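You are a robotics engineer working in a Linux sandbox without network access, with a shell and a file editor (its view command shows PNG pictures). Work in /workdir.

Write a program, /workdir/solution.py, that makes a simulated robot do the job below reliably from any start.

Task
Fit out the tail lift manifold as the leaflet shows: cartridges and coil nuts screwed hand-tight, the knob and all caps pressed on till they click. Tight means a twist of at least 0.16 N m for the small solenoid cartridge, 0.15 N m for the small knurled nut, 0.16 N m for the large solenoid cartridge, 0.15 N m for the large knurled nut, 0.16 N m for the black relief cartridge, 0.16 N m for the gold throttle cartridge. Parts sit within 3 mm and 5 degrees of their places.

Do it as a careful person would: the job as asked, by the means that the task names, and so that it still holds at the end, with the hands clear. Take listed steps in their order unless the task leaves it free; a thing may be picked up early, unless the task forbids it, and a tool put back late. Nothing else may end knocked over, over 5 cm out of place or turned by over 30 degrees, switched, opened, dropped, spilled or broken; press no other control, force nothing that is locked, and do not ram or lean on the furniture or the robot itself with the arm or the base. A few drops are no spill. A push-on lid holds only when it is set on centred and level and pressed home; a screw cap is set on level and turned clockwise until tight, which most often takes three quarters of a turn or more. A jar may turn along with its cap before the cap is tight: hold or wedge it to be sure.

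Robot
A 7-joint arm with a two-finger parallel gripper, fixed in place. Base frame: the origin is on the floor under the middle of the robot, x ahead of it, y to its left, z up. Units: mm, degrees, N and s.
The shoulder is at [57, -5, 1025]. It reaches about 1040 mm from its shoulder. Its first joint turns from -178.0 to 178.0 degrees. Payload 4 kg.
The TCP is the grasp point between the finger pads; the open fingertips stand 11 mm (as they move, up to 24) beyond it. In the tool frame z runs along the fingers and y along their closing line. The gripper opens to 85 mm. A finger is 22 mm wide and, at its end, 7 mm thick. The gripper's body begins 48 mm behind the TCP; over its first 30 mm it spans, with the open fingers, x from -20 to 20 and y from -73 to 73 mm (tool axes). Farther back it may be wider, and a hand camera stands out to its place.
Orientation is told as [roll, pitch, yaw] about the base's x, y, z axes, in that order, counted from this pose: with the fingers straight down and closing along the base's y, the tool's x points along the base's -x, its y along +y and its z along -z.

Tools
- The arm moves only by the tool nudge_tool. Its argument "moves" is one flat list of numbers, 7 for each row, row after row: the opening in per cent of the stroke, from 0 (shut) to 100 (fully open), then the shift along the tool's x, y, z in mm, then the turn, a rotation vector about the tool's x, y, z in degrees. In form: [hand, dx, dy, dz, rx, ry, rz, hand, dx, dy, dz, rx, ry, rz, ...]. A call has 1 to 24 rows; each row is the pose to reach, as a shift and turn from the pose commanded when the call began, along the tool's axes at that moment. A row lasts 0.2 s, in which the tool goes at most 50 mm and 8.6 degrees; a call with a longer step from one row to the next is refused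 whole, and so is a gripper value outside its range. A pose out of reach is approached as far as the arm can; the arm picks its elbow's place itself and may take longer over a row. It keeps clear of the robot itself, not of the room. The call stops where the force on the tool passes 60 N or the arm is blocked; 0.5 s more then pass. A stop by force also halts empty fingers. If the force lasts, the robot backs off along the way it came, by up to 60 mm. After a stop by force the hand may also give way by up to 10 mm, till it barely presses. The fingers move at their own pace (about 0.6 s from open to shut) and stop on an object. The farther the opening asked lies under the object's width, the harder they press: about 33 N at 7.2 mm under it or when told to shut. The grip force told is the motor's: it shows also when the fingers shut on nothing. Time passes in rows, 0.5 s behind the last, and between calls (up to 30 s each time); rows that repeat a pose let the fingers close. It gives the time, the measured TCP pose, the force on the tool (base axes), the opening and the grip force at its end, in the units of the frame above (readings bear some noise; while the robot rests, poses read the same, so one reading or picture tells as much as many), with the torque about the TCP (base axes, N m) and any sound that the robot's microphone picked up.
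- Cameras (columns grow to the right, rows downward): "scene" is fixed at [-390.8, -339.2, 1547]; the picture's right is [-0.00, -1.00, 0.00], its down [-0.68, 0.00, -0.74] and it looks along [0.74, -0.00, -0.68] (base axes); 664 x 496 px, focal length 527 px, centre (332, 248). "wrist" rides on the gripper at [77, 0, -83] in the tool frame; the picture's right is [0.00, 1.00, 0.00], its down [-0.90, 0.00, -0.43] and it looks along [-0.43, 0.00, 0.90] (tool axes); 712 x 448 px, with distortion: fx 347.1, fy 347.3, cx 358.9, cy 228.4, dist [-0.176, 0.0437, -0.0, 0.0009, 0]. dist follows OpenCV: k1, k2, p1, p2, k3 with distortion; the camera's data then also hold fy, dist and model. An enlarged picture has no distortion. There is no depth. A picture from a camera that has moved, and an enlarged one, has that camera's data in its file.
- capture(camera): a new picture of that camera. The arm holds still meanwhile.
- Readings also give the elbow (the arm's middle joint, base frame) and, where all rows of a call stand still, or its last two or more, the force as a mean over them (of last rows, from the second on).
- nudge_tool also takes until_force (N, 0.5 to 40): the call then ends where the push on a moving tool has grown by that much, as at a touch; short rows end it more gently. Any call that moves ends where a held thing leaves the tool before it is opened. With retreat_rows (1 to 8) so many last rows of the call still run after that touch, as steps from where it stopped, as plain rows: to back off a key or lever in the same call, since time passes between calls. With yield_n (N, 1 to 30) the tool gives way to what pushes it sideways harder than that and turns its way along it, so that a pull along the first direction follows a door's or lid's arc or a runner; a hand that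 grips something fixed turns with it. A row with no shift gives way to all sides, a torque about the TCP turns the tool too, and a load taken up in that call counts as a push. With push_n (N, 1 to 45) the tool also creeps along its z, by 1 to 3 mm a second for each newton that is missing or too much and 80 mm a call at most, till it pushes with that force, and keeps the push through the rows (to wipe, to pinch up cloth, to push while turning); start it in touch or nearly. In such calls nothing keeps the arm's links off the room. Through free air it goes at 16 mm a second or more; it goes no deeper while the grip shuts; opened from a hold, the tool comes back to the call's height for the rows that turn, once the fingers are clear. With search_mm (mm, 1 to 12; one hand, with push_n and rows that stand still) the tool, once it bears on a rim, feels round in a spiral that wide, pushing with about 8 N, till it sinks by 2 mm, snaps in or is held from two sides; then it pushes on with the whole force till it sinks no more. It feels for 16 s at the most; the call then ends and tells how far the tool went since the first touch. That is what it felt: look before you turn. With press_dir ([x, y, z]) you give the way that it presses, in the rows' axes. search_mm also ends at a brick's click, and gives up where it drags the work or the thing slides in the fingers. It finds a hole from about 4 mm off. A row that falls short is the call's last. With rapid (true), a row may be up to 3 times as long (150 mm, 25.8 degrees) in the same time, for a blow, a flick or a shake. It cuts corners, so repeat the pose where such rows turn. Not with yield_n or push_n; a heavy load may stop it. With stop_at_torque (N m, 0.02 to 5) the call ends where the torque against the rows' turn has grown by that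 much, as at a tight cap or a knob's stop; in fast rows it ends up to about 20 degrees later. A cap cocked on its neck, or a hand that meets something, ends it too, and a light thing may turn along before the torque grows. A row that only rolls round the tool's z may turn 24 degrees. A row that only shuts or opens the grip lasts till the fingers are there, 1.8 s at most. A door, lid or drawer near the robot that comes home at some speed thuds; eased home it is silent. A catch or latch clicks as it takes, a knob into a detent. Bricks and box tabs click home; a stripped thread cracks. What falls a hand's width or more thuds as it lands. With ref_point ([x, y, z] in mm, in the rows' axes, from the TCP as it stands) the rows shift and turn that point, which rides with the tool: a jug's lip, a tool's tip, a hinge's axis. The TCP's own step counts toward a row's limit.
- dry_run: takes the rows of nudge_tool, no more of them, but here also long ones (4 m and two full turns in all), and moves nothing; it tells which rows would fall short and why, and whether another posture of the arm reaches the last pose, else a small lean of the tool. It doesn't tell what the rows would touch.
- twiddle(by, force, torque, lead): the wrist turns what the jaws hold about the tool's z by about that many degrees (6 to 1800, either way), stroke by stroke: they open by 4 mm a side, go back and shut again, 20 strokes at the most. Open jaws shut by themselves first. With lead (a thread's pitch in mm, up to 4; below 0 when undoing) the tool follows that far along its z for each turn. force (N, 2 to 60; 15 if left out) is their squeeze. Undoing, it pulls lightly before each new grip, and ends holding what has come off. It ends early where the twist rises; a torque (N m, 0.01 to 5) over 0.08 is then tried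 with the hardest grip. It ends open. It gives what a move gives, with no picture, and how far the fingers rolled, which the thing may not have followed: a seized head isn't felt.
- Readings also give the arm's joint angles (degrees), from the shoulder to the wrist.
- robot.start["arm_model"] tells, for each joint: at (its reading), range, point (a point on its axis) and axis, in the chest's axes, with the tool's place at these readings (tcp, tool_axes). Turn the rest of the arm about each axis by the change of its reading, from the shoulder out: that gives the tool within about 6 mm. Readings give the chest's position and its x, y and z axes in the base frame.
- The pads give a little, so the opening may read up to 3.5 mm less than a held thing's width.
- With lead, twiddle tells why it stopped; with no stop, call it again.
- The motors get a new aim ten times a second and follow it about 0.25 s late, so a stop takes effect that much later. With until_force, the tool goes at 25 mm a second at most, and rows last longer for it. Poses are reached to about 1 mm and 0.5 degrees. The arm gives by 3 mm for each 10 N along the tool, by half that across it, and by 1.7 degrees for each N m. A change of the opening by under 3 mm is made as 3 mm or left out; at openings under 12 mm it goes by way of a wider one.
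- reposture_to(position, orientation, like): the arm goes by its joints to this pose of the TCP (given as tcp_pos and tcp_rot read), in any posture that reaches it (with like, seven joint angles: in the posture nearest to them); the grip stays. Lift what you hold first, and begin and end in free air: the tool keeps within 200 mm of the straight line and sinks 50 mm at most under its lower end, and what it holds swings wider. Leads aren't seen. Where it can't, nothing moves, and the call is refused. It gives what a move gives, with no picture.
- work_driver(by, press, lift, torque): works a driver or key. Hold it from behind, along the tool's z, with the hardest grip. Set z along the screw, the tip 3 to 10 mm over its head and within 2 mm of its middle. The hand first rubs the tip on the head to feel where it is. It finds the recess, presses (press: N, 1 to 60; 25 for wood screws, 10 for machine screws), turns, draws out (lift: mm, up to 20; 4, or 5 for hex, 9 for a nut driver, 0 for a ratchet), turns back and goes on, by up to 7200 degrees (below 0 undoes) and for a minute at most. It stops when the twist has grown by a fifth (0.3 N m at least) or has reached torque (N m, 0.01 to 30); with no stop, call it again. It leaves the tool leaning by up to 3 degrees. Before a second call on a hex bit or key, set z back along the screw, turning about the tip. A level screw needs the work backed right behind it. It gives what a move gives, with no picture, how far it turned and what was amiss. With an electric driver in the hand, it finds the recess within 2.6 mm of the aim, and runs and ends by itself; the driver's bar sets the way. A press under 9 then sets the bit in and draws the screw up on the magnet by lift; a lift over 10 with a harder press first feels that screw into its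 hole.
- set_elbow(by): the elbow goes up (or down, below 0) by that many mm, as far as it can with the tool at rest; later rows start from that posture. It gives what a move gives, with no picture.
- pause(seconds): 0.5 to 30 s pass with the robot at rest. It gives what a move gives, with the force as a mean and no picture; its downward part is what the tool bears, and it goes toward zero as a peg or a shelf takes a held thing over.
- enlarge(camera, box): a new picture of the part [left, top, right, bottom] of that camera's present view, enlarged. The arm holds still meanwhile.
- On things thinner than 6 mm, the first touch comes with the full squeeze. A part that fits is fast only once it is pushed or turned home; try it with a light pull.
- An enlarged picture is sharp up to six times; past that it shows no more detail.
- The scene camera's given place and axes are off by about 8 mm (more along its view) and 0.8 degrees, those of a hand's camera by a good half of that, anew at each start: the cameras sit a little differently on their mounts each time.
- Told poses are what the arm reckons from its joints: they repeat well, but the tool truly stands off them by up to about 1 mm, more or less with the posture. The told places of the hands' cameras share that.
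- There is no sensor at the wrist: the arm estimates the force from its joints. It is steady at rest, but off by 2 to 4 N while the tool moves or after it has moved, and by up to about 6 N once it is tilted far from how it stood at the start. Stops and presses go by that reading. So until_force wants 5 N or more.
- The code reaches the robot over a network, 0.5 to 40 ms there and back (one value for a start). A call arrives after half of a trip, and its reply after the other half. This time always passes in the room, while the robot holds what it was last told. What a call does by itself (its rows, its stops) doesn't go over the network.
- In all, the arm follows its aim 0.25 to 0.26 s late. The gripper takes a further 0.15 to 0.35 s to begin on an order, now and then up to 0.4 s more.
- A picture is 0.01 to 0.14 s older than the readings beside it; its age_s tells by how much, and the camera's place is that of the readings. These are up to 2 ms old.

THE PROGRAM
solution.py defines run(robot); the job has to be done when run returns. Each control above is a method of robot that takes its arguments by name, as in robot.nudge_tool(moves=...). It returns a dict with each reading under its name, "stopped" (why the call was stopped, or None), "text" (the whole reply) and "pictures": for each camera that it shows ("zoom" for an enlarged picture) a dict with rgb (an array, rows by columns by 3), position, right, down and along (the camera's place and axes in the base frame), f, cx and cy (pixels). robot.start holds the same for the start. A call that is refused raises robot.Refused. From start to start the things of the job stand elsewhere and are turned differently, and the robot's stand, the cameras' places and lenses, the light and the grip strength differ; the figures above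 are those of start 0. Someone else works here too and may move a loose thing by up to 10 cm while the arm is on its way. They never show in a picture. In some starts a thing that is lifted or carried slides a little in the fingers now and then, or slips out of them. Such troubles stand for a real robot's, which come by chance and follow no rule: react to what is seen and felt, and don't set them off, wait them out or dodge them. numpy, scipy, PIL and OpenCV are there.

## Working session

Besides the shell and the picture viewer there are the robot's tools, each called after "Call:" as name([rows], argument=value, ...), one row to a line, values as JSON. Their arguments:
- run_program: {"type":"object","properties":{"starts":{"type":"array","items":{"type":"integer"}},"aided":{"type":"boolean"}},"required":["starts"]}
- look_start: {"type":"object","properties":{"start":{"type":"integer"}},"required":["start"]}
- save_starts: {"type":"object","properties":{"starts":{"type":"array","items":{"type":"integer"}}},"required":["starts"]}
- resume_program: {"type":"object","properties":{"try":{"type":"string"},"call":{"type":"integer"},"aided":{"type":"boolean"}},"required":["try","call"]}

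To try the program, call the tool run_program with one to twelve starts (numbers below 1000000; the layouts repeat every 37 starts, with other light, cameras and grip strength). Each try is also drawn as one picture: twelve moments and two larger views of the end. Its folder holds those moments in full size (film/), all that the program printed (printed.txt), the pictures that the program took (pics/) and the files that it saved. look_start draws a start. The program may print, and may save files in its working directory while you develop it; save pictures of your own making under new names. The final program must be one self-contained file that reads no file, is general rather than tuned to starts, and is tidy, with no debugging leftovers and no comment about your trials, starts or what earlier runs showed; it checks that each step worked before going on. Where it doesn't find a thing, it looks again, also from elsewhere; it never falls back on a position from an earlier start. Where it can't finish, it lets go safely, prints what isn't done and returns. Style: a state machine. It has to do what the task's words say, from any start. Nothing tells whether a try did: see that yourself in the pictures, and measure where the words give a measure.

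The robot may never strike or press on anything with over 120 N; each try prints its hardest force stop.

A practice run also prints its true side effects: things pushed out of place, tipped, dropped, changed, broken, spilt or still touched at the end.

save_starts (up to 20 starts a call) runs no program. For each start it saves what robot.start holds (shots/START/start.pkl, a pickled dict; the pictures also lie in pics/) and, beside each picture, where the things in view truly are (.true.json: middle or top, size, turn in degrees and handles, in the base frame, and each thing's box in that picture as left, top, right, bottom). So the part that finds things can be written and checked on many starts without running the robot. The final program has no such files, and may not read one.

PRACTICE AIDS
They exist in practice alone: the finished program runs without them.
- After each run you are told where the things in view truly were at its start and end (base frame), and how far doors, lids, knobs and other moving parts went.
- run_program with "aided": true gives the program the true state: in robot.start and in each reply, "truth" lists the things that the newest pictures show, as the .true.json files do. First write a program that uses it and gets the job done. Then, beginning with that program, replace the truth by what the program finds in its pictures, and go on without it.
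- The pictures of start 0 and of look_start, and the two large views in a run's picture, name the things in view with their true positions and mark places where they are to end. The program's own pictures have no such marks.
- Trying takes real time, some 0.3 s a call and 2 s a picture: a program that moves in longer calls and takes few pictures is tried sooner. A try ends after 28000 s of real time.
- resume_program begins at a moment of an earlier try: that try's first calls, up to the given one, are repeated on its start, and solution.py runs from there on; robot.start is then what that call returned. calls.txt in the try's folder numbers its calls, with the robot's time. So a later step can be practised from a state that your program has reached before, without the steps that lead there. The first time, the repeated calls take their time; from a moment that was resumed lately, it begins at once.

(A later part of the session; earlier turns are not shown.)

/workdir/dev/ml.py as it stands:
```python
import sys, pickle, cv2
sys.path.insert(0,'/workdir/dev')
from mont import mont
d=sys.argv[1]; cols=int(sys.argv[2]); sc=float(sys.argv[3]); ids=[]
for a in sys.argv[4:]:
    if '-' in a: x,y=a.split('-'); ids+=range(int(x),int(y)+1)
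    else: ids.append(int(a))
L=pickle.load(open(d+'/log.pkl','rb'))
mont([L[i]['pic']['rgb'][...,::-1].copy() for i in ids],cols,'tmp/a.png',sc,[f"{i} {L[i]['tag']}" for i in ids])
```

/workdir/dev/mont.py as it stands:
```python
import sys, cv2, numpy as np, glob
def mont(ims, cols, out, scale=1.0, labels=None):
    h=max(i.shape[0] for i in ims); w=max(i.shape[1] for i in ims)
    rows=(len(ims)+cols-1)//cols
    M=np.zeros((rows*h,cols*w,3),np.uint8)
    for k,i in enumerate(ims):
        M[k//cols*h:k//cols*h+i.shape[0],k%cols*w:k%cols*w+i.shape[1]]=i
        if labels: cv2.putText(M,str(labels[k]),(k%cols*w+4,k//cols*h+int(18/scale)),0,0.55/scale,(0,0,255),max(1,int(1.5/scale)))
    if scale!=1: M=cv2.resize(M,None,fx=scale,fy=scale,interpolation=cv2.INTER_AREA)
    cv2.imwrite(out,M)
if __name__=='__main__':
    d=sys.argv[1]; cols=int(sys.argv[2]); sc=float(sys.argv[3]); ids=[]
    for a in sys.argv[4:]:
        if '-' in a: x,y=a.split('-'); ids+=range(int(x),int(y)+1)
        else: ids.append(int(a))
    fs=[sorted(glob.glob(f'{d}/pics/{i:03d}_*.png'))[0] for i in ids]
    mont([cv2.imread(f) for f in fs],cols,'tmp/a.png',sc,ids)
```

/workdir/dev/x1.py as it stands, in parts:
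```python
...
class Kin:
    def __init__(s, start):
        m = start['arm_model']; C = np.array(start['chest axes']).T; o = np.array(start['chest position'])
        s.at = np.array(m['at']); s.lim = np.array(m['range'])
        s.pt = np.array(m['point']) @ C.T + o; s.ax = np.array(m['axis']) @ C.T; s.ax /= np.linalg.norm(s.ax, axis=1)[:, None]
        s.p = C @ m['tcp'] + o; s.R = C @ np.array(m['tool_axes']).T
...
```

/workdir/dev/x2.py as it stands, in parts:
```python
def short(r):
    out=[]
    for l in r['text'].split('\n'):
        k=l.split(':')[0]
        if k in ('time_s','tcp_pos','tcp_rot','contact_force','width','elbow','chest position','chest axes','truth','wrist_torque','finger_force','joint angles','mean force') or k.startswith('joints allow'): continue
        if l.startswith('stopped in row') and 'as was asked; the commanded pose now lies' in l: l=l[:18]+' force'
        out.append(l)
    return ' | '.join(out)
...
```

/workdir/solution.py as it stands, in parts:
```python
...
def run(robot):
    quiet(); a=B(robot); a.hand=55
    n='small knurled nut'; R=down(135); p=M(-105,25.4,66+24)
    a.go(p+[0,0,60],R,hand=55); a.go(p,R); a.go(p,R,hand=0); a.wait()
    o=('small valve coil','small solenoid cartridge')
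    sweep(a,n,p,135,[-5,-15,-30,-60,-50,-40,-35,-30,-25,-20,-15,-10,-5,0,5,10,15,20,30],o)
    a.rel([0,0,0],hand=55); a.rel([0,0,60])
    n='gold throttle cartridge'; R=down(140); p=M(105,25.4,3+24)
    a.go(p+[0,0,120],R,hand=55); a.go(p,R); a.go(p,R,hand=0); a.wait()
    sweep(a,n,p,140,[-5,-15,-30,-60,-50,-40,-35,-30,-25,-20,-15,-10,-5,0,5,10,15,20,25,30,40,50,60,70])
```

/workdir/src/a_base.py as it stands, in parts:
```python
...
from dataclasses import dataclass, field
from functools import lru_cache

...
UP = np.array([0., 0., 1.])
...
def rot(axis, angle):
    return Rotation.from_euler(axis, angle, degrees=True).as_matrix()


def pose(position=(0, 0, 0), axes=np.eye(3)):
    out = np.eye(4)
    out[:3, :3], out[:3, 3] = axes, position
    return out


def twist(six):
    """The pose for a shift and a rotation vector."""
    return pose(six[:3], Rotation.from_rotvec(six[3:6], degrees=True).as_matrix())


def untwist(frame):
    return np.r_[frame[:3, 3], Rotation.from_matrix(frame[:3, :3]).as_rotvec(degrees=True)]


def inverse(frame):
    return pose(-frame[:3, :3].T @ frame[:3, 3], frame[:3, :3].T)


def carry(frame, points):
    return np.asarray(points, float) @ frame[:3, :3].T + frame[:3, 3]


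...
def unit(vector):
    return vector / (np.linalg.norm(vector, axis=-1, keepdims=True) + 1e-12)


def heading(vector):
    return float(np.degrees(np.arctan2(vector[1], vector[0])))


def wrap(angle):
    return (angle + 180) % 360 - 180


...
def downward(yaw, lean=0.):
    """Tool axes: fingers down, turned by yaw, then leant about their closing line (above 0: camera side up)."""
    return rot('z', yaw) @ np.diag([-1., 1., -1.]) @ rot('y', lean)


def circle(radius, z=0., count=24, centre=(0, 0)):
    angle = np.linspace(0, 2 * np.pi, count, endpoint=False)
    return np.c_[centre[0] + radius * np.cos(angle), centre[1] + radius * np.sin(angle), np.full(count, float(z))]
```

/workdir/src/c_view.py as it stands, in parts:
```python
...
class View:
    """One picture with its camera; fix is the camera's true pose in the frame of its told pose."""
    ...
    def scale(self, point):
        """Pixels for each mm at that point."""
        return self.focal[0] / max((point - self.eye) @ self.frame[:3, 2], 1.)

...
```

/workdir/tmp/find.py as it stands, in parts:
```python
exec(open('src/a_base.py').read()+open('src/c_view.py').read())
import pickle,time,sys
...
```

View /workdir/tmp/a.png

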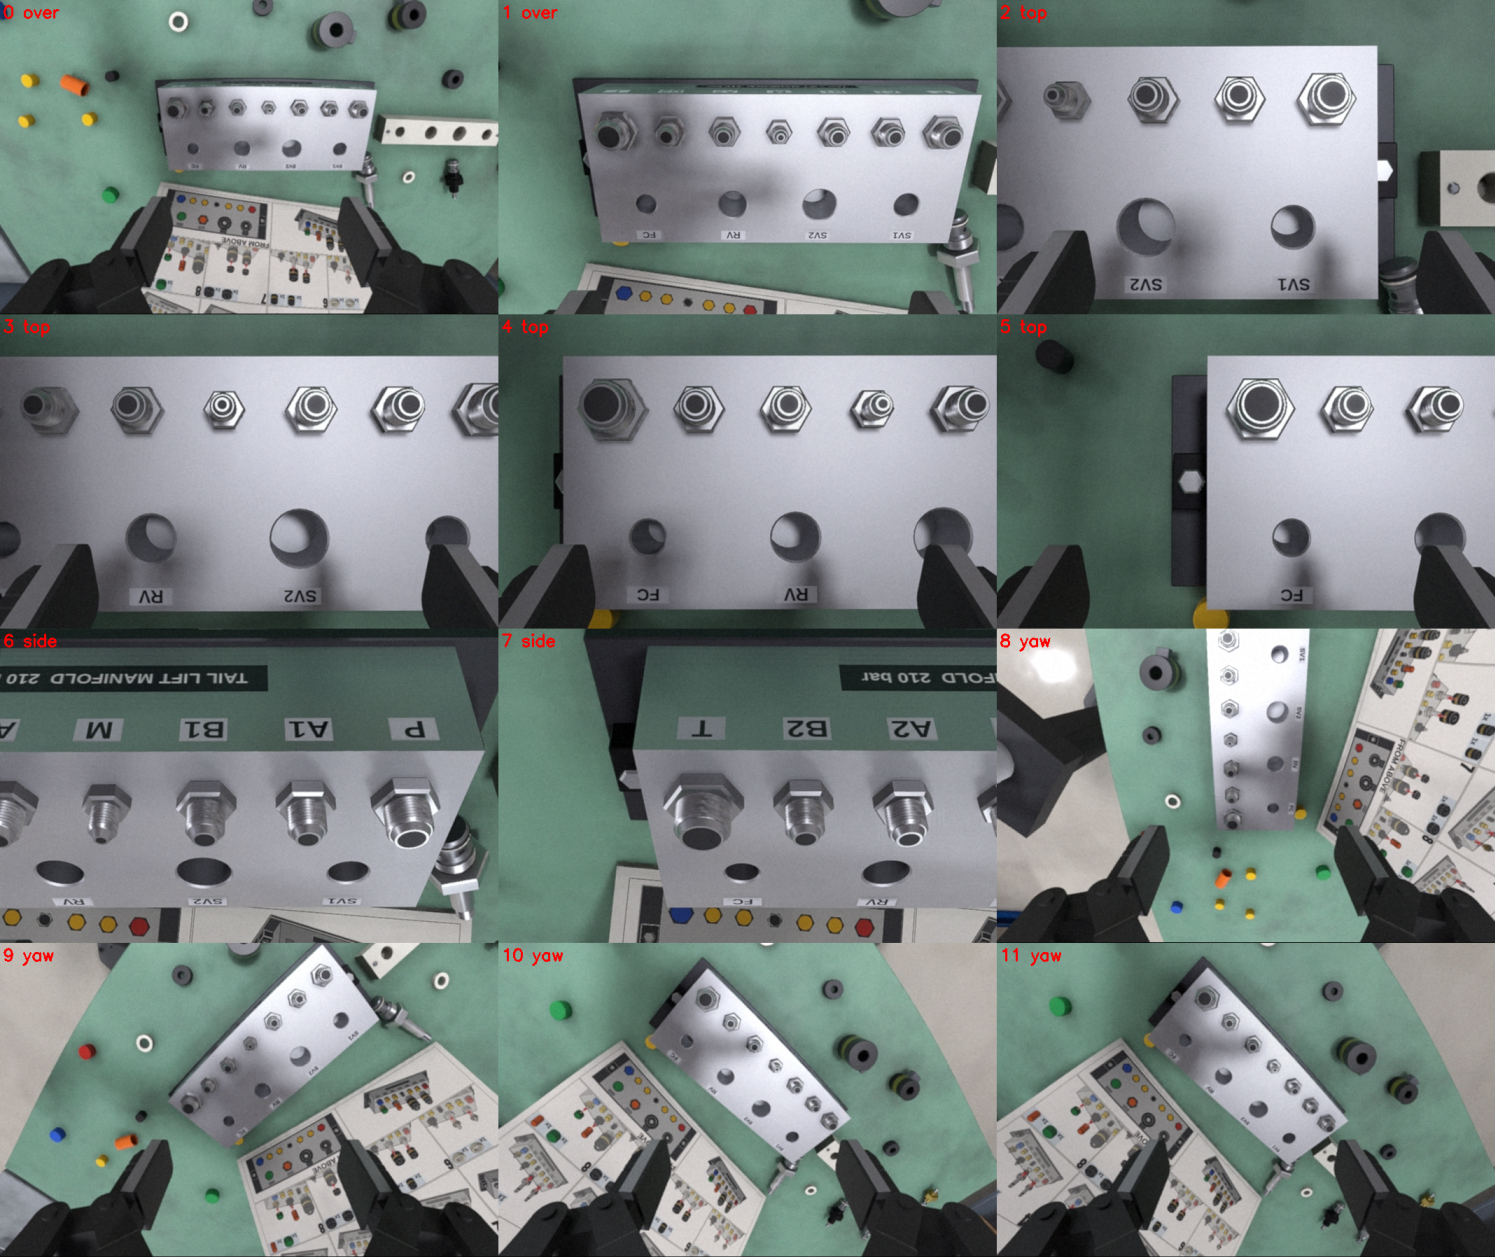

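```bash
cd /workdir; python dev/ml.py runs/004_start0 4 0.55 12-30; python - <<'E'
import pickle,json,glob,numpy as np
man=pickle.load(open('tmp/man.pkl','rb'))
P=[]
for s in range(37):
    f=sorted(glob.glob(f'shots/{s}/pics/*scene*.true.json'))[0]; T=json.load(open(f))
    if s==0: print(type(T), (T if isinstance(T,list) else T[list(T)[0]])[:1] if not isinstance(T,dict) else {k:str(v)[:300] for k,v in T.items()})
E
```

```text
<class 'dict'> {'time_s': '0.0', 'things': "[{'name': 'small coil spacer', 'centre': [725.0, -218.0, 744.0], 'size': [25.0, 25.0, 9.0], 'yaw': -17.0, 'tilt': 0, 'foot_top_z': [740.0, 749.0], 'box': [283, 187, 293, 195]}, {'name': 'small valve coil', 'centre': [474.0, -79.0, 760.0], 'size': [37.0, 48.0, 40.0], 'yaw': 51.0, 'tilt': 0, 'foot_top"}
```

View /workdir/tmp/a.png

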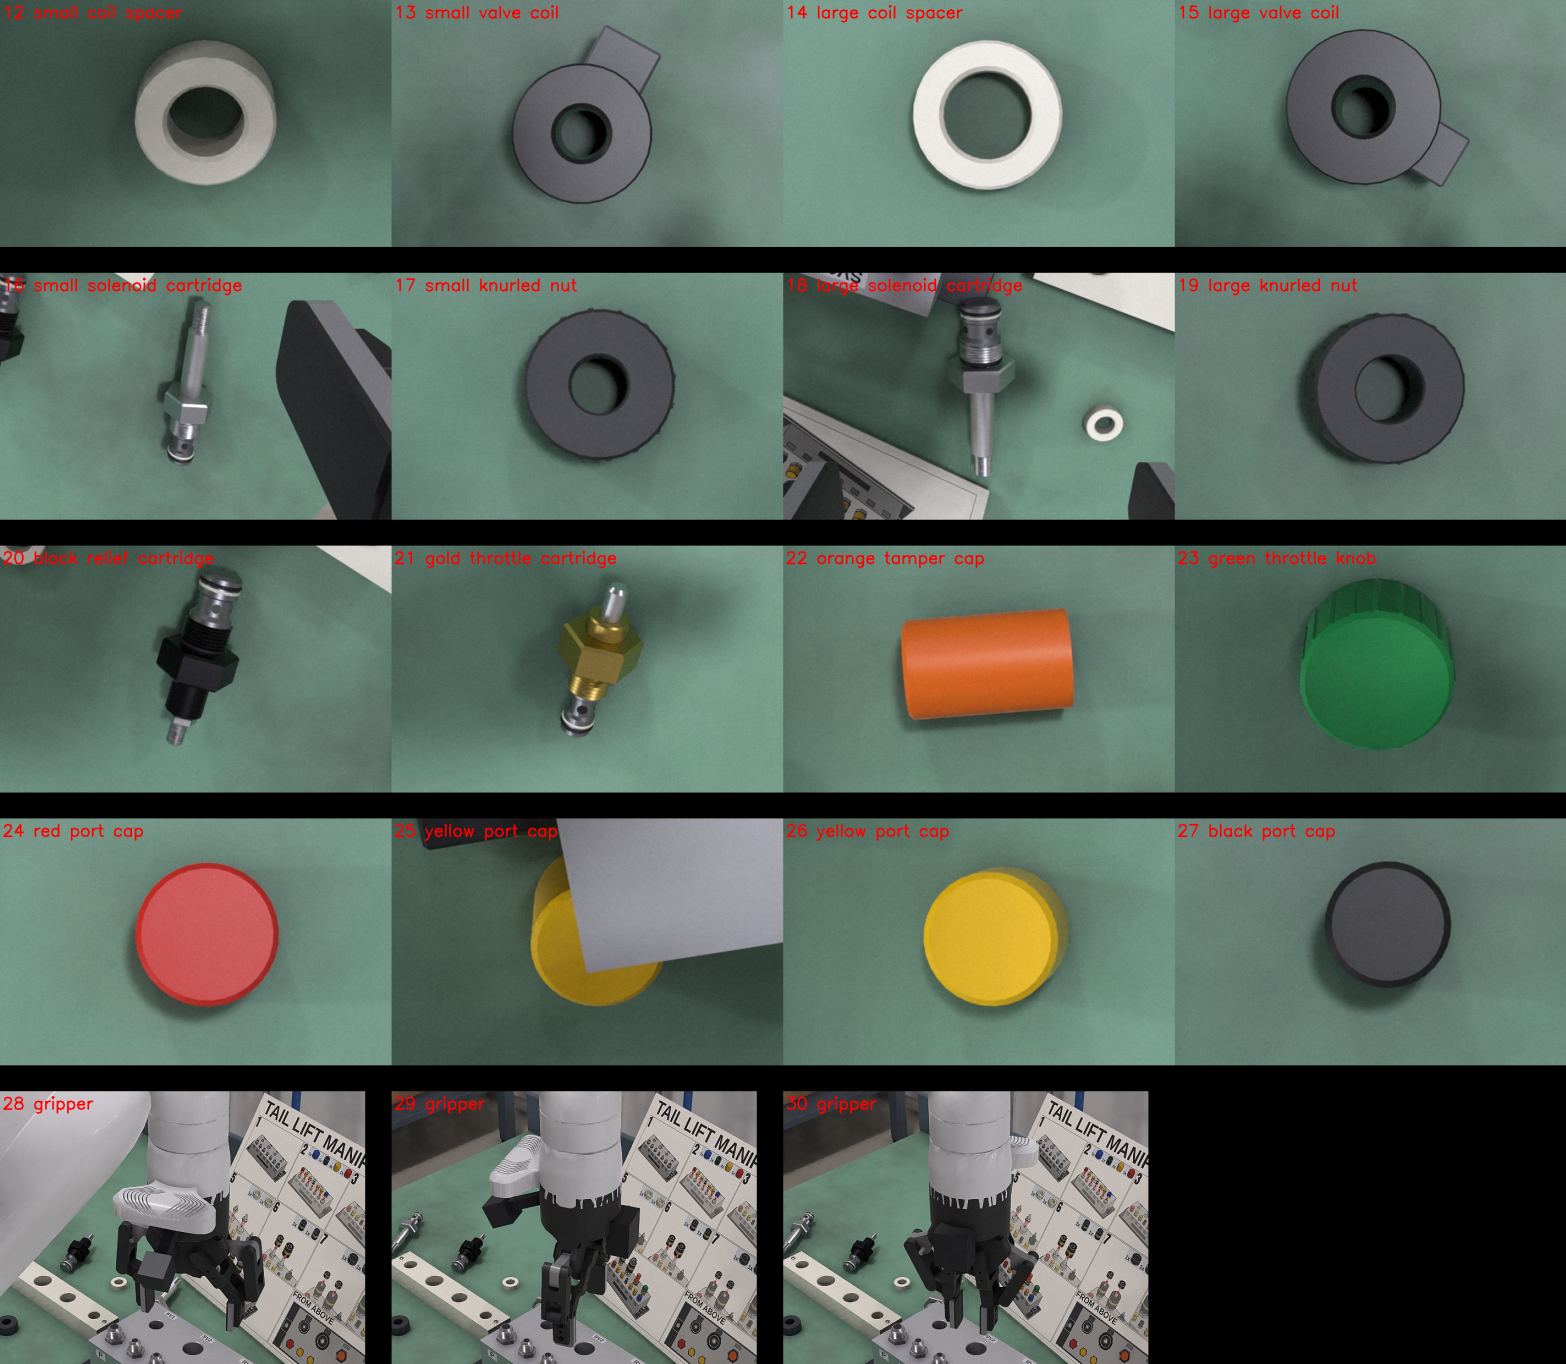

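```bash
cd /workdir; cat > tmp/q.py <<'E'
import pickle,json,glob,numpy as np,cv2
exec(open('src/a_base.py').read())
man=pickle.load(open('tmp/man.pkl','rb'))
im=np.full((700,1700,3),255,np.uint8); im2=np.full((900,1700,3),255,np.uint8)
col=lambda n:(0,0,255) if 'cartridge' in n else (0,140,255) if 'orange' in n else (255,0,0) if 'valve coil' in n else (0,120,0)
for s in range(37):
    T=[]
    for f in glob.glob(f'shots/{s}/pics/*.true.json'): T+=json.load(open(f))['things']
    _,x,y,yaw=man[s]; F=inverse(pose((x,y,808),rot('z',yaw)))
    az=heading([x-57,y]); G=inverse(pose((57,0,0),rot('z',az-90)))
    for t in T:
        p=carry(F,t['centre']); cv2.circle(im,(int(850+p[0]),int(300-p[1])),3,col(t['name']),-1)
        p=carry(G,t['centre']); cv2.circle(im2,(int(850+p[0]),int(800-p[1])),3,col(t['name']),-1)
    p=carry(F,[57,0,0]); cv2.drawMarker(im,(int(850+p[0]),int(min(695,300-p[1]))),(0,0,0))
cv2.rectangle(im,(850-145,240),(850+145,360),(0,0,0))
for x in range(-800,801,100): cv2.putText(im,str(x),(835+x,15),0,.4,(0,0,0))
for y in range(-300,301,100): cv2.putText(im,str(y),(0,305-y),0,.4,(0,0,0))
for r in (250,500,730,900): cv2.circle(im2,(850,800),r,(0,0,0))
cv2.imwrite('tmp/a.png',cv2.resize(np.vstack([im,im2]),None,fx=.75,fy=.75,interpolation=cv2.INTER_AREA))
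d=pickle.load(open('shots/0/start.pkl','rb')); print(d['arm_model']); print(d.keys())
E
python tmp/q.py
```

```text
{'at': [-30.67, 24.76, -64.56, 89.51, 22.64, 80.11, 144.15], 'range': [[-175.0, 175.0], [-126.0, 126.0], [-175.0, 175.0], [2.0, 145.0], [-175.0, 175.0], [-117.0, 117.0], [-175.0, 175.0]], 'point': [[60.0, 0.0, -128.4], [57.3, -4.6, 0.0], [129.8, -55.0, 191.0], [202.5, -95.0, 384.5], [365.9, 30.1, 351.0], [450.5, 91.2, 332.8], [450.5, 91.2, 165.4]], 'axis': [[0.0, 0.0, 1.0], [0.5101, 0.8601, 0.0], [-0.3602, 0.2136, -0.9081], [-0.4862, 0.7878, 0.3782], [-0.7992, -0.5759, 0.1721], [-0.5848, 0.8112, -0.0012], [-0.0004, 0.0012, 1.0]], 'slides': [False, False, False, False, False, False, False], 'tcp': [450.5, 91.0, 23.3], 'tool_axes': [[-1.0, 0.0011, -0.0004], [0.0011, 1.0, -0.0012], [0.0004, -0.0012, -1.0]]}
dict_keys(['stopped', 'text', 'time_s', 'tcp_pos', 'tcp_rot', 'contact_force', 'wrist_torque', 'width', 'finger_force', 'joint angles', 'elbow', 'chest position', 'chest axes', 'pictures', 'arm_model'])
```

View /workdir/tmp/a.png

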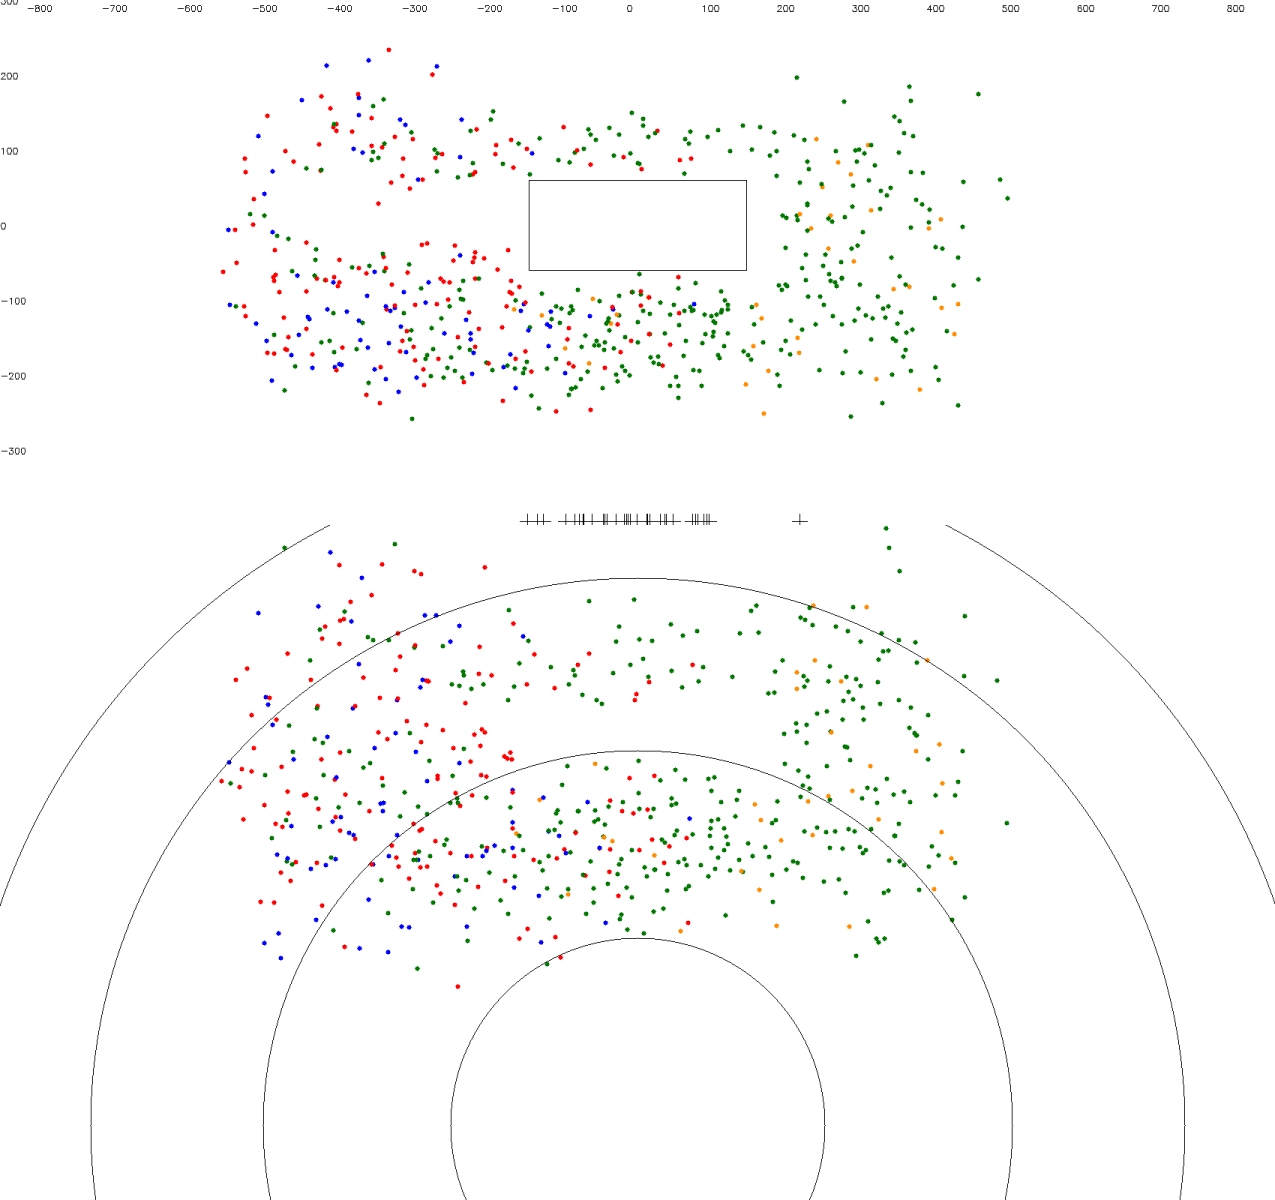

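```bash
cd /workdir; grep -rhoE "stopped in row.{0,260}" runs/*/*.txt | sed -E 's/row [0-9]+/row N/' | cut -c1-300 | sort | uniq -c | sort -rn | head -8; grep -h "twiddle" runs/010_start0/out.txt runs/009_start0/*.txt | cut -c1-330 | head -5; grep -h -A2 "^go.*force" runs/009_start0/out.txt | cut -c1-220 | head -24; head -c 700 runs/009_start0/calls.txt; ls runs/009_start0
```

```text
     12 stopped in row N: force
      5 stopped in row N: the force on the tool changed by as much as was asked; the commanded pose now lies on the row's line, as far along as the tool got"]
      1 stopped in row N: the force on the tool changed by as much as was asked; the commanded pose now lies on the row's line, as far along as the tool got F [1.0, 0.4, 2.4] w 38.5 t 37.0 0.58 []
      1 stopped in row N: the force on the tool changed by as much as was asked; the commanded pose now lies on the row's line, as far along as the tool got F [0.9, 0.8, 0.1] w 21.2 t 43.0 0.62 []
      1 stopped in row N: the force on the tool changed by as much as was asked; the commanded pose now lies on the row's line, as far along as the tool got F [0.2, -1.3, 1.1] w 0.0 t 49.0 0.62 []
      1 stopped in row N: the force on the tool changed by as much as was asked; the commanded pose now lies on the row's line, as far along as the tool got F [-1.0, 0.7, 2.6] w 59.2 t 30.8 0.66 []
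      1 stopped in row N: the force on the tool changed by as much as was asked; the commanded pose now lies on the row's line, as far along as the tool got F [-0.1, 1.2, 3.0] w 85.2 t 24.1 1.17 []
29 89.8 s twiddle
31 129.7 s twiddle
65 215.6 s twiddle
67 268.5 s twiddle
119 410.1 s twiddle
go [ 545.8 -284. 836.8] err [ 0.55 -0.02 18.8 ] [-0.1 -0.1 0.2] F [-1.3, -0.7, 2.7] T [0.12, -0.09, 0.05] w 42.8 ff 0.0 t 281.5 stopped in row 14: force
go [ 545. -283.9 968.9] err [-0.25 0.08 0.9 ] [ 0.1 0.1 -0.2] F [0.7, 1.1, -1.5] T [-0.18, 0.24, -0.07] w 43.2 ff 0.0 t 283.0
go [ 789.7 -144.9 874.9] err [-0.2 0.33 0.47] [-0.3 -0.1 -0.1] F [-0.1, 2.1, 0.4] T [-0.41, 0.16, -0.12] w 53.2 ff 0.0 t 285.3
--
go [ 566.8 -113.7 775.1] err [-0.3 0.07 3.67] [-0. 0.1 0. ] F [0.6, -0.7, 1.4] T [0.13, -0.04, 0.09] w 36.8 ff 32.6 t 301.1 stopped in row 6: force
go [ 566.8 -113.7 775.1] err [0. 0. 0.] [0. 0. 0.] F [0.9, -0.8, 1.4] T [0.15, -0.04, 0.1] w 53.2 ff 0.0 t 302.8
go [ 566.9 -113.7 865.7] err [0.1 0. 0.6] [-0.1 -0.1 -0. ] F [1.8, -0.4, -1.5] T [0.14, 0.22, -0.06] w 53.2 ff 0.0 t 304.4
--
go [ 436.3 -392.7 834.5] err [-0.37 -0.29 6.05] [ 0.1 -0.2 -0.4] F [-0.9, 1.4, 0.8] T [-0.21, 0.04, -0.1] w 36.8 ff 33.0 t 329.9 stopped in row 18: force
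  truth [([446.0, -383.0, 819.0], 135.0, 0)]
go [ 436.3 -392.8 834.5] err [ 0. -0.1 0. ] [0. 0. 0.] F [-0.5, 1.2, 1.1] T [-0.22, 0.05, -0.13] w 49.2 ff 0.0 t 331.6
--
go [ 545.6 -284. 890.4] err [ 0.35 -0.02 44.87] [0.1 0.1 0.3] F [-0.7, -0.2, 2.0] T [0.03, 0.12, 0.07] w 24.8 ff 32.9 t 455.7 stopped in row 13: force
  truth [([546.0, -283.0, 870.0], -43.0, 0)]
go [ 545.6 -284. 890.4] err [0. 0. 0.] [0. 0. 0.] F [-0.1, -0.4, 2.0] T [0.04, 0.12, 0.07] w 38.0 ff 0.0 t 457.2
--
go [ 544.9 -285.3 892.6] err [-0.35 -1.32 20.58] [ 0.2 -0.1 0. ] F [1.2, -3.0, 0.5] T [0.0, 0.01, 0.08] w 34.0 ff 29.7 t 479.7 stopped in row 16: force
  truth [([548.0, -288.0, 869.0], -152.0, 4)]
go [ 545.2 -284.3 893.1] err [0.3 1. 0.5] [0. 0. 0.] F [0.2, -0.4, 0.2] T [0.09, 0.09, -0.04] w 50.8 ff 0.2 t 481.4
--
go [ 545.5 -283.2 911.3] err [ 0.25 0.78 15.46] [ 0.1 0.2 -0. ] F [0.4, 1.4, 2.4] T [-0.22, 0.24, -0.01] w 26.0 ff 32.7 t 504.4 stopped in row 14: force
  truth [([546.0, -282.0, 891.0], 2.0, 0)]
twiddle [ 544.9 -284.1 910.6] F [0.4, 0.4, 0.8] T [-0.12, 0.11, -0.06] w 39.2 ff 0.0 t 568.6 fingers rolled: 960.0 | strokes: 6
--
1 8.0 s reposture_to
2 10.7 s nudge_tool
3 12.6 s nudge_tool
4 14.5 s nudge_tool
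5 15.5 s pause
6 17.0 s nudge_tool
7 17.0 s enlarge
8 17.0 s capture
9 21.7 s nudge_tool
10 23.6 s nudge_tool
11 24.6 s pause
12 24.6 s capture
13 24.6 s enlarge
14 24.6 s capture
15 24.7 s enlarge
16 28.8 s nudge_tool
17 28.8 s capture
18 30.6 s nudge_tool
19 31.6 s pause
20 31.6 s capture
21 31.6 s enlarge
22 33.0 s nudge_tool
23 34.4 s nudge_tool
24 37.9 s nudge_tool
25 38.9 s pause
26 38.9 s enlarge
27 38.9 s capture
28 40.6 s nudge_tool
29 89.8 s twiddle
30 89.8 s capture
31 129.7 s twiddle
32 129.7 s capture
33 131.2 s nudge_tool
34 132.5 s nudge_tool
35 133.5 s pause
36 133.5 s enlarge
37 133.5 s capture
calls.txt
film
film.png
log.pkl
out.txt
pics
printed.txt
solution.py
```

```bash
cd /workdir; cat > src/b_shapes.py <<'E'

# ---------------------------------------------------------------- shapes

class Solid:
    """A convex piece of one colour, spanned by rings of corners that lie one above the other."""

    def __init__(self, rings, colour):
        rings = np.array(rings, float)
        levels, count = rings.shape[:2]
        nexts = np.roll(rings, -1, 1)
        self.colour, self.corners = colour, rings.reshape(-1, 3)
        self.quads = np.stack([rings[:-1], nexts[:-1], nexts[1:], rings[1:]], 2).reshape(-1, 4, 3)
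        sides = unit(np.cross(self.quads[:, 1] - self.quads[:, 0], self.quads[:, 3] - self.quads[:, 0]))
        self.ends = rings[[0, -1]]
        self.normals = np.r_[sides, [-UP, UP]]
        self.offsets = (self.normals * np.r_[self.quads[:, 0], self.ends[:, 0]]).sum(1)
        side = np.arange(len(sides)).reshape(levels - 1, count)
        bands = np.r_[[[len(sides)] * count], side, [[len(sides) + 1] * count]]
        self.edges = np.r_[np.stack([rings, nexts], 2).reshape(-1, 2, 3), self.quads[:, [0, 3]]]
        self.faces = np.r_[np.stack([bands[:-1], bands[1:]], 2).reshape(-1, 2),
                           np.c_[side.ravel(), np.roll(side, 1, 1).ravel()]]
        self.sharp = np.full(len(self.edges), count <= 6)

    def hits(self, eye, points, until):
        """Which rays from the eye through the points enter it before that share of their way."""
        gap, rate = self.offsets - self.normals @ eye, (points - eye) @ self.normals.T
        share = gap / np.where(abs(rate) < 1e-9, 1e-9, rate)
        enter = np.where(rate < 0, share, 0).max(1)
        return enter < np.minimum(np.where(rate >= 0, share, np.inf).min(1), until)

    def holds(self, points, margin=0.):
        return (points @ self.normals.T - self.offsets).max(1) < margin

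    def skin(self, spacing):
        """Points spread over the faces, each with its normal times its share of the area."""
        points, normals = [], []
        for (a, b, c, d), normal in zip(self.quads, self.normals):
            along, up = np.linalg.norm(b - a), np.linalg.norm(d - a)
            u, v = (m.reshape(-1, 1) for m in np.meshgrid(middles(along, spacing), middles(up, spacing)))
            points.append((a + (b - a) * u) * (1 - v) + (d + (c - d) * u) * v)
            normals.append(np.tile(normal * along * up / len(u), (len(u), 1)))
        for ring, normal in zip(self.ends, self.normals[-2:]):
            low, size = ring.min(0), np.ptp(ring, axis=0)
            u, v = (m.ravel() for m in np.meshgrid(middles(size[0], spacing), middles(size[1], spacing)))
            grid = low + np.c_[u, v, u] * size
            points.append(grid[self.holds(grid, .01)])
            normals.append(np.tile(normal * size[0] * size[1] / len(u), (len(points[-1]), 1)))
        return np.concatenate(points), np.concatenate(normals)


def middles(length, spacing):
    count = max(int(np.ceil(length / spacing)), 1)
    return (np.arange(count) + .5) / count


def rod(radius, low, high, colour, bevels=(0, 0), centre=(0, 0)):
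    profile = [(radius - bevels[0], low)] * bool(bevels[0]) + [(radius, low + bevels[0]), (radius, high - bevels[1])]
    profile += [(radius - bevels[1], high)] * bool(bevels[1])
    return Solid([circle(r * 1.005, z, 24, centre) for r, z in profile], colour)


def hexagon(flats, low, high, colour):
    return Solid([circle(flats / 3 ** .5, z, 6) @ rot('z', 30) for z in (low, high)], colour)


def box(xs, ys, zs, colour):
    return Solid([[(xs[0], ys[0], z), (xs[1], ys[0], z), (xs[1], ys[1], z), (xs[0], ys[1], z)] for z in zs], colour)


class Shape:
    """Solids that belong together, and holes in their level faces as (x, y, z, radius, +1 for a top face)."""

    def __init__(self, solids, holes=(), spacing=4.):
        self.solids, self.holes, self.spacing = solids, holes, spacing
        self.corners = np.concatenate([s.corners for s in solids])
        self.middle = (self.corners.min(0) + self.corners.max(0)) / 2
        self.radius = np.linalg.norm(self.corners - self.middle, axis=1).max()

    @cached_property
    def skin(self):
        """Points of the outer surface, their normals scaled by area, and their colours."""
        points, normals, colours = [], [], []
        for solid in self.solids:
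            spots, facing = solid.skin(self.spacing)
            inner = np.any([s.holds(spots + .05 * unit(facing)) for s in self.solids], 0)
            points.append(spots[~inner])
            normals.append(facing[~inner])
            colours += [solid.colour] * int((~inner).sum())
        return np.concatenate(points), np.concatenate(normals), np.array(colours)

    @cached_property
    def cloud(self):
        """Points of the surface and of its edges, no denser than needed to keep clear of it."""
        ends = np.concatenate([s.edges for s in self.solids])
        along = [a + (b - a) * middles(np.linalg.norm(b - a), self.spacing)[:, None] for a, b in ends]
        points = np.concatenate([self.corners, *along, self.skin[0]])
        return points[np.unique(np.rint(points / (.7 * self.spacing)), axis=0, return_index=True)[1]]

    def hides(self, frame, eye, points):
        eye, points = carry(inverse(frame), eye), carry(inverse(frame), points)
        hidden = np.zeros(len(points), bool)
        near = np.linalg.norm(np.cross(unit(points - eye), self.middle - eye), axis=1) < self.radius
        if near.any():
            until = 1 - .8 / np.linalg.norm(points[near] - eye, axis=1)
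            hidden[near] = np.any([s.hits(eye, points[near], until) for s in self.solids], 0)
        return hidden

    def outline(self, eye, spacing):
        """Points on the edges that an eye in its own frame sees, with each edge's direction."""
        points, ways = [], []
        for solid in self.solids:
            facing = (solid.normals @ eye > solid.offsets)[solid.faces]
            rim = facing[:, 0] != facing[:, 1]
            for index in np.flatnonzero(rim | solid.sharp & facing.all(1)):
                a, b = solid.edges[index]
                spots = a + (b - a) * middles(np.linalg.norm(b - a), spacing)[:, None]
                points.append((spots, solid, rim[index] * unit(solid.normals[solid.faces[index]].sum(0))))
                ways.append(np.tile(unit(b - a), (len(spots), 1)))
        beside = np.concatenate([spots + .3 * out for spots, _, out in points])
        colours = np.concatenate([[solid.colour if out.any() else ''] * len(spots) for spots, solid, out in points])
        merged = np.any([(colours == s.colour) & s.hits(eye, beside, np.inf) for s in self.solids], 0)
        points, ways = [np.concatenate([spots for spots, _, _ in points])[~merged]], [np.concatenate(ways)[~merged]]
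        for x, y, z, radius, side in self.holes:
            if (eye[2] - z) * side > .35 * np.linalg.norm(eye - (x, y, z)):
                ring = circle(radius, z, max(8, int(6.3 * radius / spacing)), (x, y))
                points.append(ring)
                ways.append(unit(np.cross(UP, ring - (x, y, z))))
        points, ways = np.concatenate(points), np.concatenate(ways)
        seen = ~self.hides(np.eye(4), eye, points)
        return points[seen], ways[seen]


@dataclass(eq=False)
class Thing:
    shape: Shape
    frame: np.ndarray
    kind: 'Kind' = None

    @property
    def middle(self):
        return carry(self.frame, self.shape.middle)

    @property
    def cloud(self):
        return carry(self.frame, self.shape.cloud)
E
sed -i 's/from functools import lru_cache/from functools import cached_property, lru_cache/' src/a_base.py
cat > src/d_arm.py <<'E'

# ---------------------------------------------------------------- the arm

FULL = 85.
WRIST = 309.
SPAN = (262., 718.)


def tip(width):
    """How far the fingertips stand beyond the TCP at that opening."""
    return 24.4 - 57.15 * (1 - np.sqrt(1 - ((min(width, FULL) / 2 - 6) / 57.15) ** 2))


@lru_cache(None)
def hand(width):
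    """Boxes round the gripper, its camera and the wrist as rows of low and high corners, for y >= 0."""
    inner, end = width / 2, tip(width)
    elbow = max(inner + 31, 60)
    return np.array([
        [-11, inner, end - 10, 11, inner + 7.5, end],
        [-11, inner, end - 40, 11, inner + 14, end - 10],
        [-13.5, inner, end - 46, 13.5, inner + 24, end - 38],
        [-15, inner, end - 60, 15, inner + 32, end - 45],
        [-15, 0, -64, 15, (inner + 31 + elbow) / 2, end - 60],
        [-20, 0, -50, 20, inner + 14, -47],
        [-21, 0, -80, 21, elbow, -50],
        [-32, 0, -98, 32, elbow - 5, -78],
        [-44, 0, -150, 44, 46, -95],
        [-68, 0, -125, -30, 21, -76],
        [58, 0, -116, 104, 20, -70],
        [30, 0, -152, 98, 54, -102],
        [-50, 0, -WRIST - 48, 50, 50, -150]], float)


@lru_cache(None)
def fingers(width):
    """What the wrist camera sees of the gripper."""
    boxes = hand(width)[:7]
    return Shape([box(b[0::3] + (-1, 1), sorted(side * (b[1::3] + (-.5, 1))), b[2::3] + (0, 1), 'black')
                  for b in boxes for side in (1, -1) if b[5] > b[2]])


class Chain:
    """The arm's kinematics, for many postures at once."""

    def __init__(self, start):
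        model, chest = start['arm_model'], pose(start['chest position'], np.array(start['chest axes']).T)
        self.at, self.limits = np.array(model['at']), np.array(model['range'])
        self.points, self.axes = carry(chest, model['point']), unit(np.array(model['axis']) @ chest[:3, :3].T)
        self.tool = chest @ pose(model['tcp'], np.array(model['tool_axes']).T)
        self.skew = np.cross(np.eye(3), self.axes[:, None])
        self.shoulder = self.points[1]

    def forward(self, joints):
        """Tool poses, and each joint's point and axis."""
        angles = np.radians(np.atleast_2d(joints) - self.at)[..., None, None]
        turns = np.eye(3) + np.sin(angles) * self.skew + (1 - np.cos(angles)) * (self.skew @ self.skew)
        frames, points, axes = np.tile(np.eye(4), (len(turns), 1, 1)), [], []
        for index, point in enumerate(self.points):
            points.append(frames[:, :3, :3] @ point + frames[:, :3, 3])
            axes.append(frames[:, :3, :3] @ self.axes[index])
            frames[:, :3, :3] = frames[:, :3, :3] @ turns[:, index]
            frames[:, :3, 3] = points[-1] - frames[:, :3, :3] @ point
        return frames @ self.tool, np.stack(points, 1), np.stack(axes, 1)

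    def solve(self, goal, seeds, steps=30):
        """The postures that the seeds lead to, and which of them reach the goal."""
        joints = np.array(seeds, float)
        for _ in range(steps):
            tools, points, axes = self.forward(joints)
            turn = Rotation.from_matrix(goal[:3, :3] @ tools[:, :3, :3].transpose(0, 2, 1)).as_rotvec()
            error = np.c_[(goal[:3, 3] - tools[:, :3, 3]) / 300, turn]
            reached = np.linalg.norm(error, axis=1) < 2e-3
            if reached.all():
                break
            slope = np.concatenate([np.cross(axes, tools[:, None, :3, 3] - points) / 300, axes], 2)
            step = (slope @ np.linalg.solve(slope.transpose(0, 2, 1) @ slope + 1e-3 * np.eye(6), error[..., None]))[..., 0]
            joints = wrap(joints + np.degrees(step * np.minimum(1, .5 / (abs(step).max(1, keepdims=True) + 1e-9))))
        return joints, reached

    def room(self, joints):
        return np.minimum(joints - self.limits[:, 0], self.limits[:, 1] - joints).min(-1)

    def stretch(self, goals):
        """The distance from the shoulder to the wrist."""
        return np.linalg.norm(goals[..., :3, 3] - WRIST * goals[..., :3, 2] - self.shoulder, axis=-1)

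    def spans(self, goals, margin=0.):
        stretch = self.stretch(goals)
        return (stretch > SPAN[0] + margin) & (stretch < SPAN[1] - margin)

    def posture(self, goal, near=None):
        """Joint angles for the goal with the elbow up and the wrist unflipped, or None."""
        wrist = goal[:3, 3] - WRIST * goal[:3, 2] - self.shoulder
        roll = wrap(heading(-goal[:3, 0] + goal[:3, 2] * goal[2, 0] / (goal[2, 2] - 1.01)) - heading(wrist) - 180)
        seeds = [[heading(wrist), 40, 0, 90, j5, j6, wrap(roll + j7)] for j5, j6, j7 in
                 ((0, 55, 0), (0, -35, 0), (60, 55, 45), (-60, 55, -45), (60, 55, -45), (-60, 55, 45))]
        joints, reached = self.solve(goal, seeds)
        cost = 3 * np.maximum(30 - self.room(joints), 0) + abs(joints[:, 2]) + .5 * abs(joints[:, 4])
        if near is not None:
            cost += .1 * abs(joints - near).sum(1)
        cost[~reached | (self.room(joints) < 4) | (abs(joints[:, 2]) > 70) | (joints[:, 1] < -45)] = np.inf
        return joints[cost.argmin()] if np.isfinite(cost.min()) else None


def between(start, goal, shares):
    step = untwist(inverse(start) @ goal)
    return [start @ twist(step * share) for share in shares]


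def paced(path, speed, turn):
    """Poses along the path, one for each row, that start and end gently."""
    steps = np.array([untwist(inverse(a) @ b) for a, b in zip(path, path[1:])])
    rows = np.maximum(np.linalg.norm(steps[:, :3], axis=1) / (speed / 5), np.linalg.norm(steps[:, 3:], axis=1) / turn)
    clock = np.r_[0, np.cumsum(rows + 1e-6)]
    count = int(np.ceil(clock[-1]))
    pace = np.ones(count) if speed <= 60 or clock[-1] < .4 else np.r_[.3, .7, np.ones(max(count - 2, 0)), .7, .3]
    places = np.interp(np.cumsum(pace) / pace.sum() * clock[-1], clock, np.arange(len(path)))
    legs = np.minimum(places.astype(int), len(steps) - 1)
    return [path[leg] @ twist(steps[leg] * (place - leg)) for leg, place in zip(legs, places)]


class Arm:
    """The robot's controls in terms of poses."""

    def __init__(self, robot):
        self.robot, self.reply, self.chain = robot, robot.start, Chain(robot.start)
        self.opening, self.heard, self.fix = FULL, '', np.eye(4)

    @property
    def tcp(self):
        axes = Rotation.from_euler('xyz', self.reply['tcp_rot'], degrees=True).as_matrix() @ downward(0)
        return pose(self.reply['tcp_pos'], axes)

    @property
    def joints(self):
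        return np.array(self.reply['joint angles'])

    @property
    def width(self):
        return self.reply['width']

    def call(self, control, **arguments):
        self.reply = getattr(self.robot, control)(**arguments)
        self.heard += ' '.join(line for line in self.reply['text'].split('\n') if line.startswith('heard'))

    def rows(self, poses, start):
        return [float(value) for goal in poses for value in (self.opening / FULL * 100, *untwist(inverse(start) @ goal))]

    def follow(self, poses, **stops):
        """Send one pose for each row; False where the arm stopped or fell short."""
        start = self.tcp
        for first in range(0, len(poses), 24):
            batch = poses[first:first + 24]
            self.call('nudge_tool', moves=self.rows(batch, start), **stops)
            start, error = batch[-1], untwist(inverse(batch[-1]) @ self.tcp)
            if self.reply['stopped'] or abs(error[:3]).max() > 14 or abs(error[3:]).max() > 4:
                return False
        return True

    def line(self, goal, speed=200., hold=0, **stops):
        return self.follow(paced([self.tcp, goal], speed, 8.3) + [goal] * hold, **stops)

    def trim(self, goal, within=.25):
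        """Take out what the arm is off the goal by."""
        for _ in range(3):
            error = untwist(inverse(goal) @ self.tcp)
            if np.linalg.norm(error[:3]) < within and np.linalg.norm(error[3:]) < within:
                break
            self.line(goal, 50, hold=1)

    def grip(self, opening):
        self.opening = float(np.clip(opening, 0, FULL))
        self.follow([self.tcp])

    def rest(self):
        self.call('pause', seconds=.5)

    def reposture(self, goal, joints):
        angles = Rotation.from_matrix(goal[:3, :3] @ downward(0)).as_euler('xyz', degrees=True)
        try:
            self.call('reposture_to', position=goal[:3, 3].tolist(), orientation=angles.tolist(), like=joints.tolist())
        except self.robot.Refused:
            return False
        return not self.reply['stopped']

    def picture(self, camera='wrist', frame=None):
        reply = self.robot.capture(camera=camera) if frame is None else self.robot.enlarge(camera=camera, box=frame)
        return next(iter(reply['pictures'].values()))
E
cat > tmp/q.py <<'E'
import pickle,sys,time
for f in ('a_base','b_shapes','c_view','d_arm'): exec(open(f'src/{f}.py').read())
sys.path.insert(0,'dev'); from mont import mont
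d=pickle.load(open('shots/0/start.pkl','rb')); C=Chain(d)
for r,yaw,lean in ((300,180,0),(500,180,0),(720,180,0),(500,270,45),(500,270,-45),(500,20,0),(850,180,35),(450,180,-45),(450,0,45),(450,180,45),(450,10,-45)):
    t=time.time(); g=pose((57+r,0,770),downward(yaw,lean)); q=C.posture(g); print(r,yaw,lean,None if q is None else q.round(0),C.stretch(g).round(),round(time.time()-t,3))
L=pickle.load(open('runs/004_start0/log.pkl','rb')); ims=[]
for l in L[28:31]:
    v=View(l['pic']); st=l['state']; T=pose(st['tcp_pos'],Rotation.from_euler('xyz',st['tcp_rot'],degrees=True).as_matrix()@downward(0)); w=st['width']
    print(w,T[:3,3],v.scale(T[:3,3]))
    im=cv2.resize(np.clip(v.rgb[...,::-1]*1.5,0,255).astype(np.uint8),None,fx=2,fy=2,interpolation=cv2.INTER_CUBIC); ims.append(im[:,100:1000])
mont(ims,3,'tmp/a.png',.75)
E
python tmp/q.py
```

```text
300 180 0 [ -1.  31.  -0. 134.   1.  14.  -0.] 305.0 0.005
500 180 0 [-0. 45. -0. 96.  0. 39.  0.] 503.0 0.003
720 180 0 [-0. 75.  0. 24. -0. 80.  0.] 722.0 0.004
500 270 45 [-29.  59.  -9.  85. -38.  62. 139.] 545.0 0.003
500 270 -45 [22. 59. -3. 85. 47. 67. 34.] 549.0 0.004
500 20 0 [   4.   45.    7.   96.   -7.   40. -154.] 503.0 0.003
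850 180 35 [ 0. 69.  0. 49. -1. 26.  1.] 673.0 0.003
450 180 -45 [  0.  72.   1.  50.  -0. 103.   0.] 669.0 0.004
450 0 45 [   7.   72.   19.   51.  -14.  104. -171.] 669.0 0.004
450 180 45 None 234.0 0.004
450 10 -45 None 240.0 0.004
85.2 [ 329.9 -330.6 1000.2] 1.767400044294766
85.2 [ 330.4 -330.1 1000.1] 1.7665461238326357
26.0 [ 330.2 -330.2 1000. ] 1.7667016000017328
```

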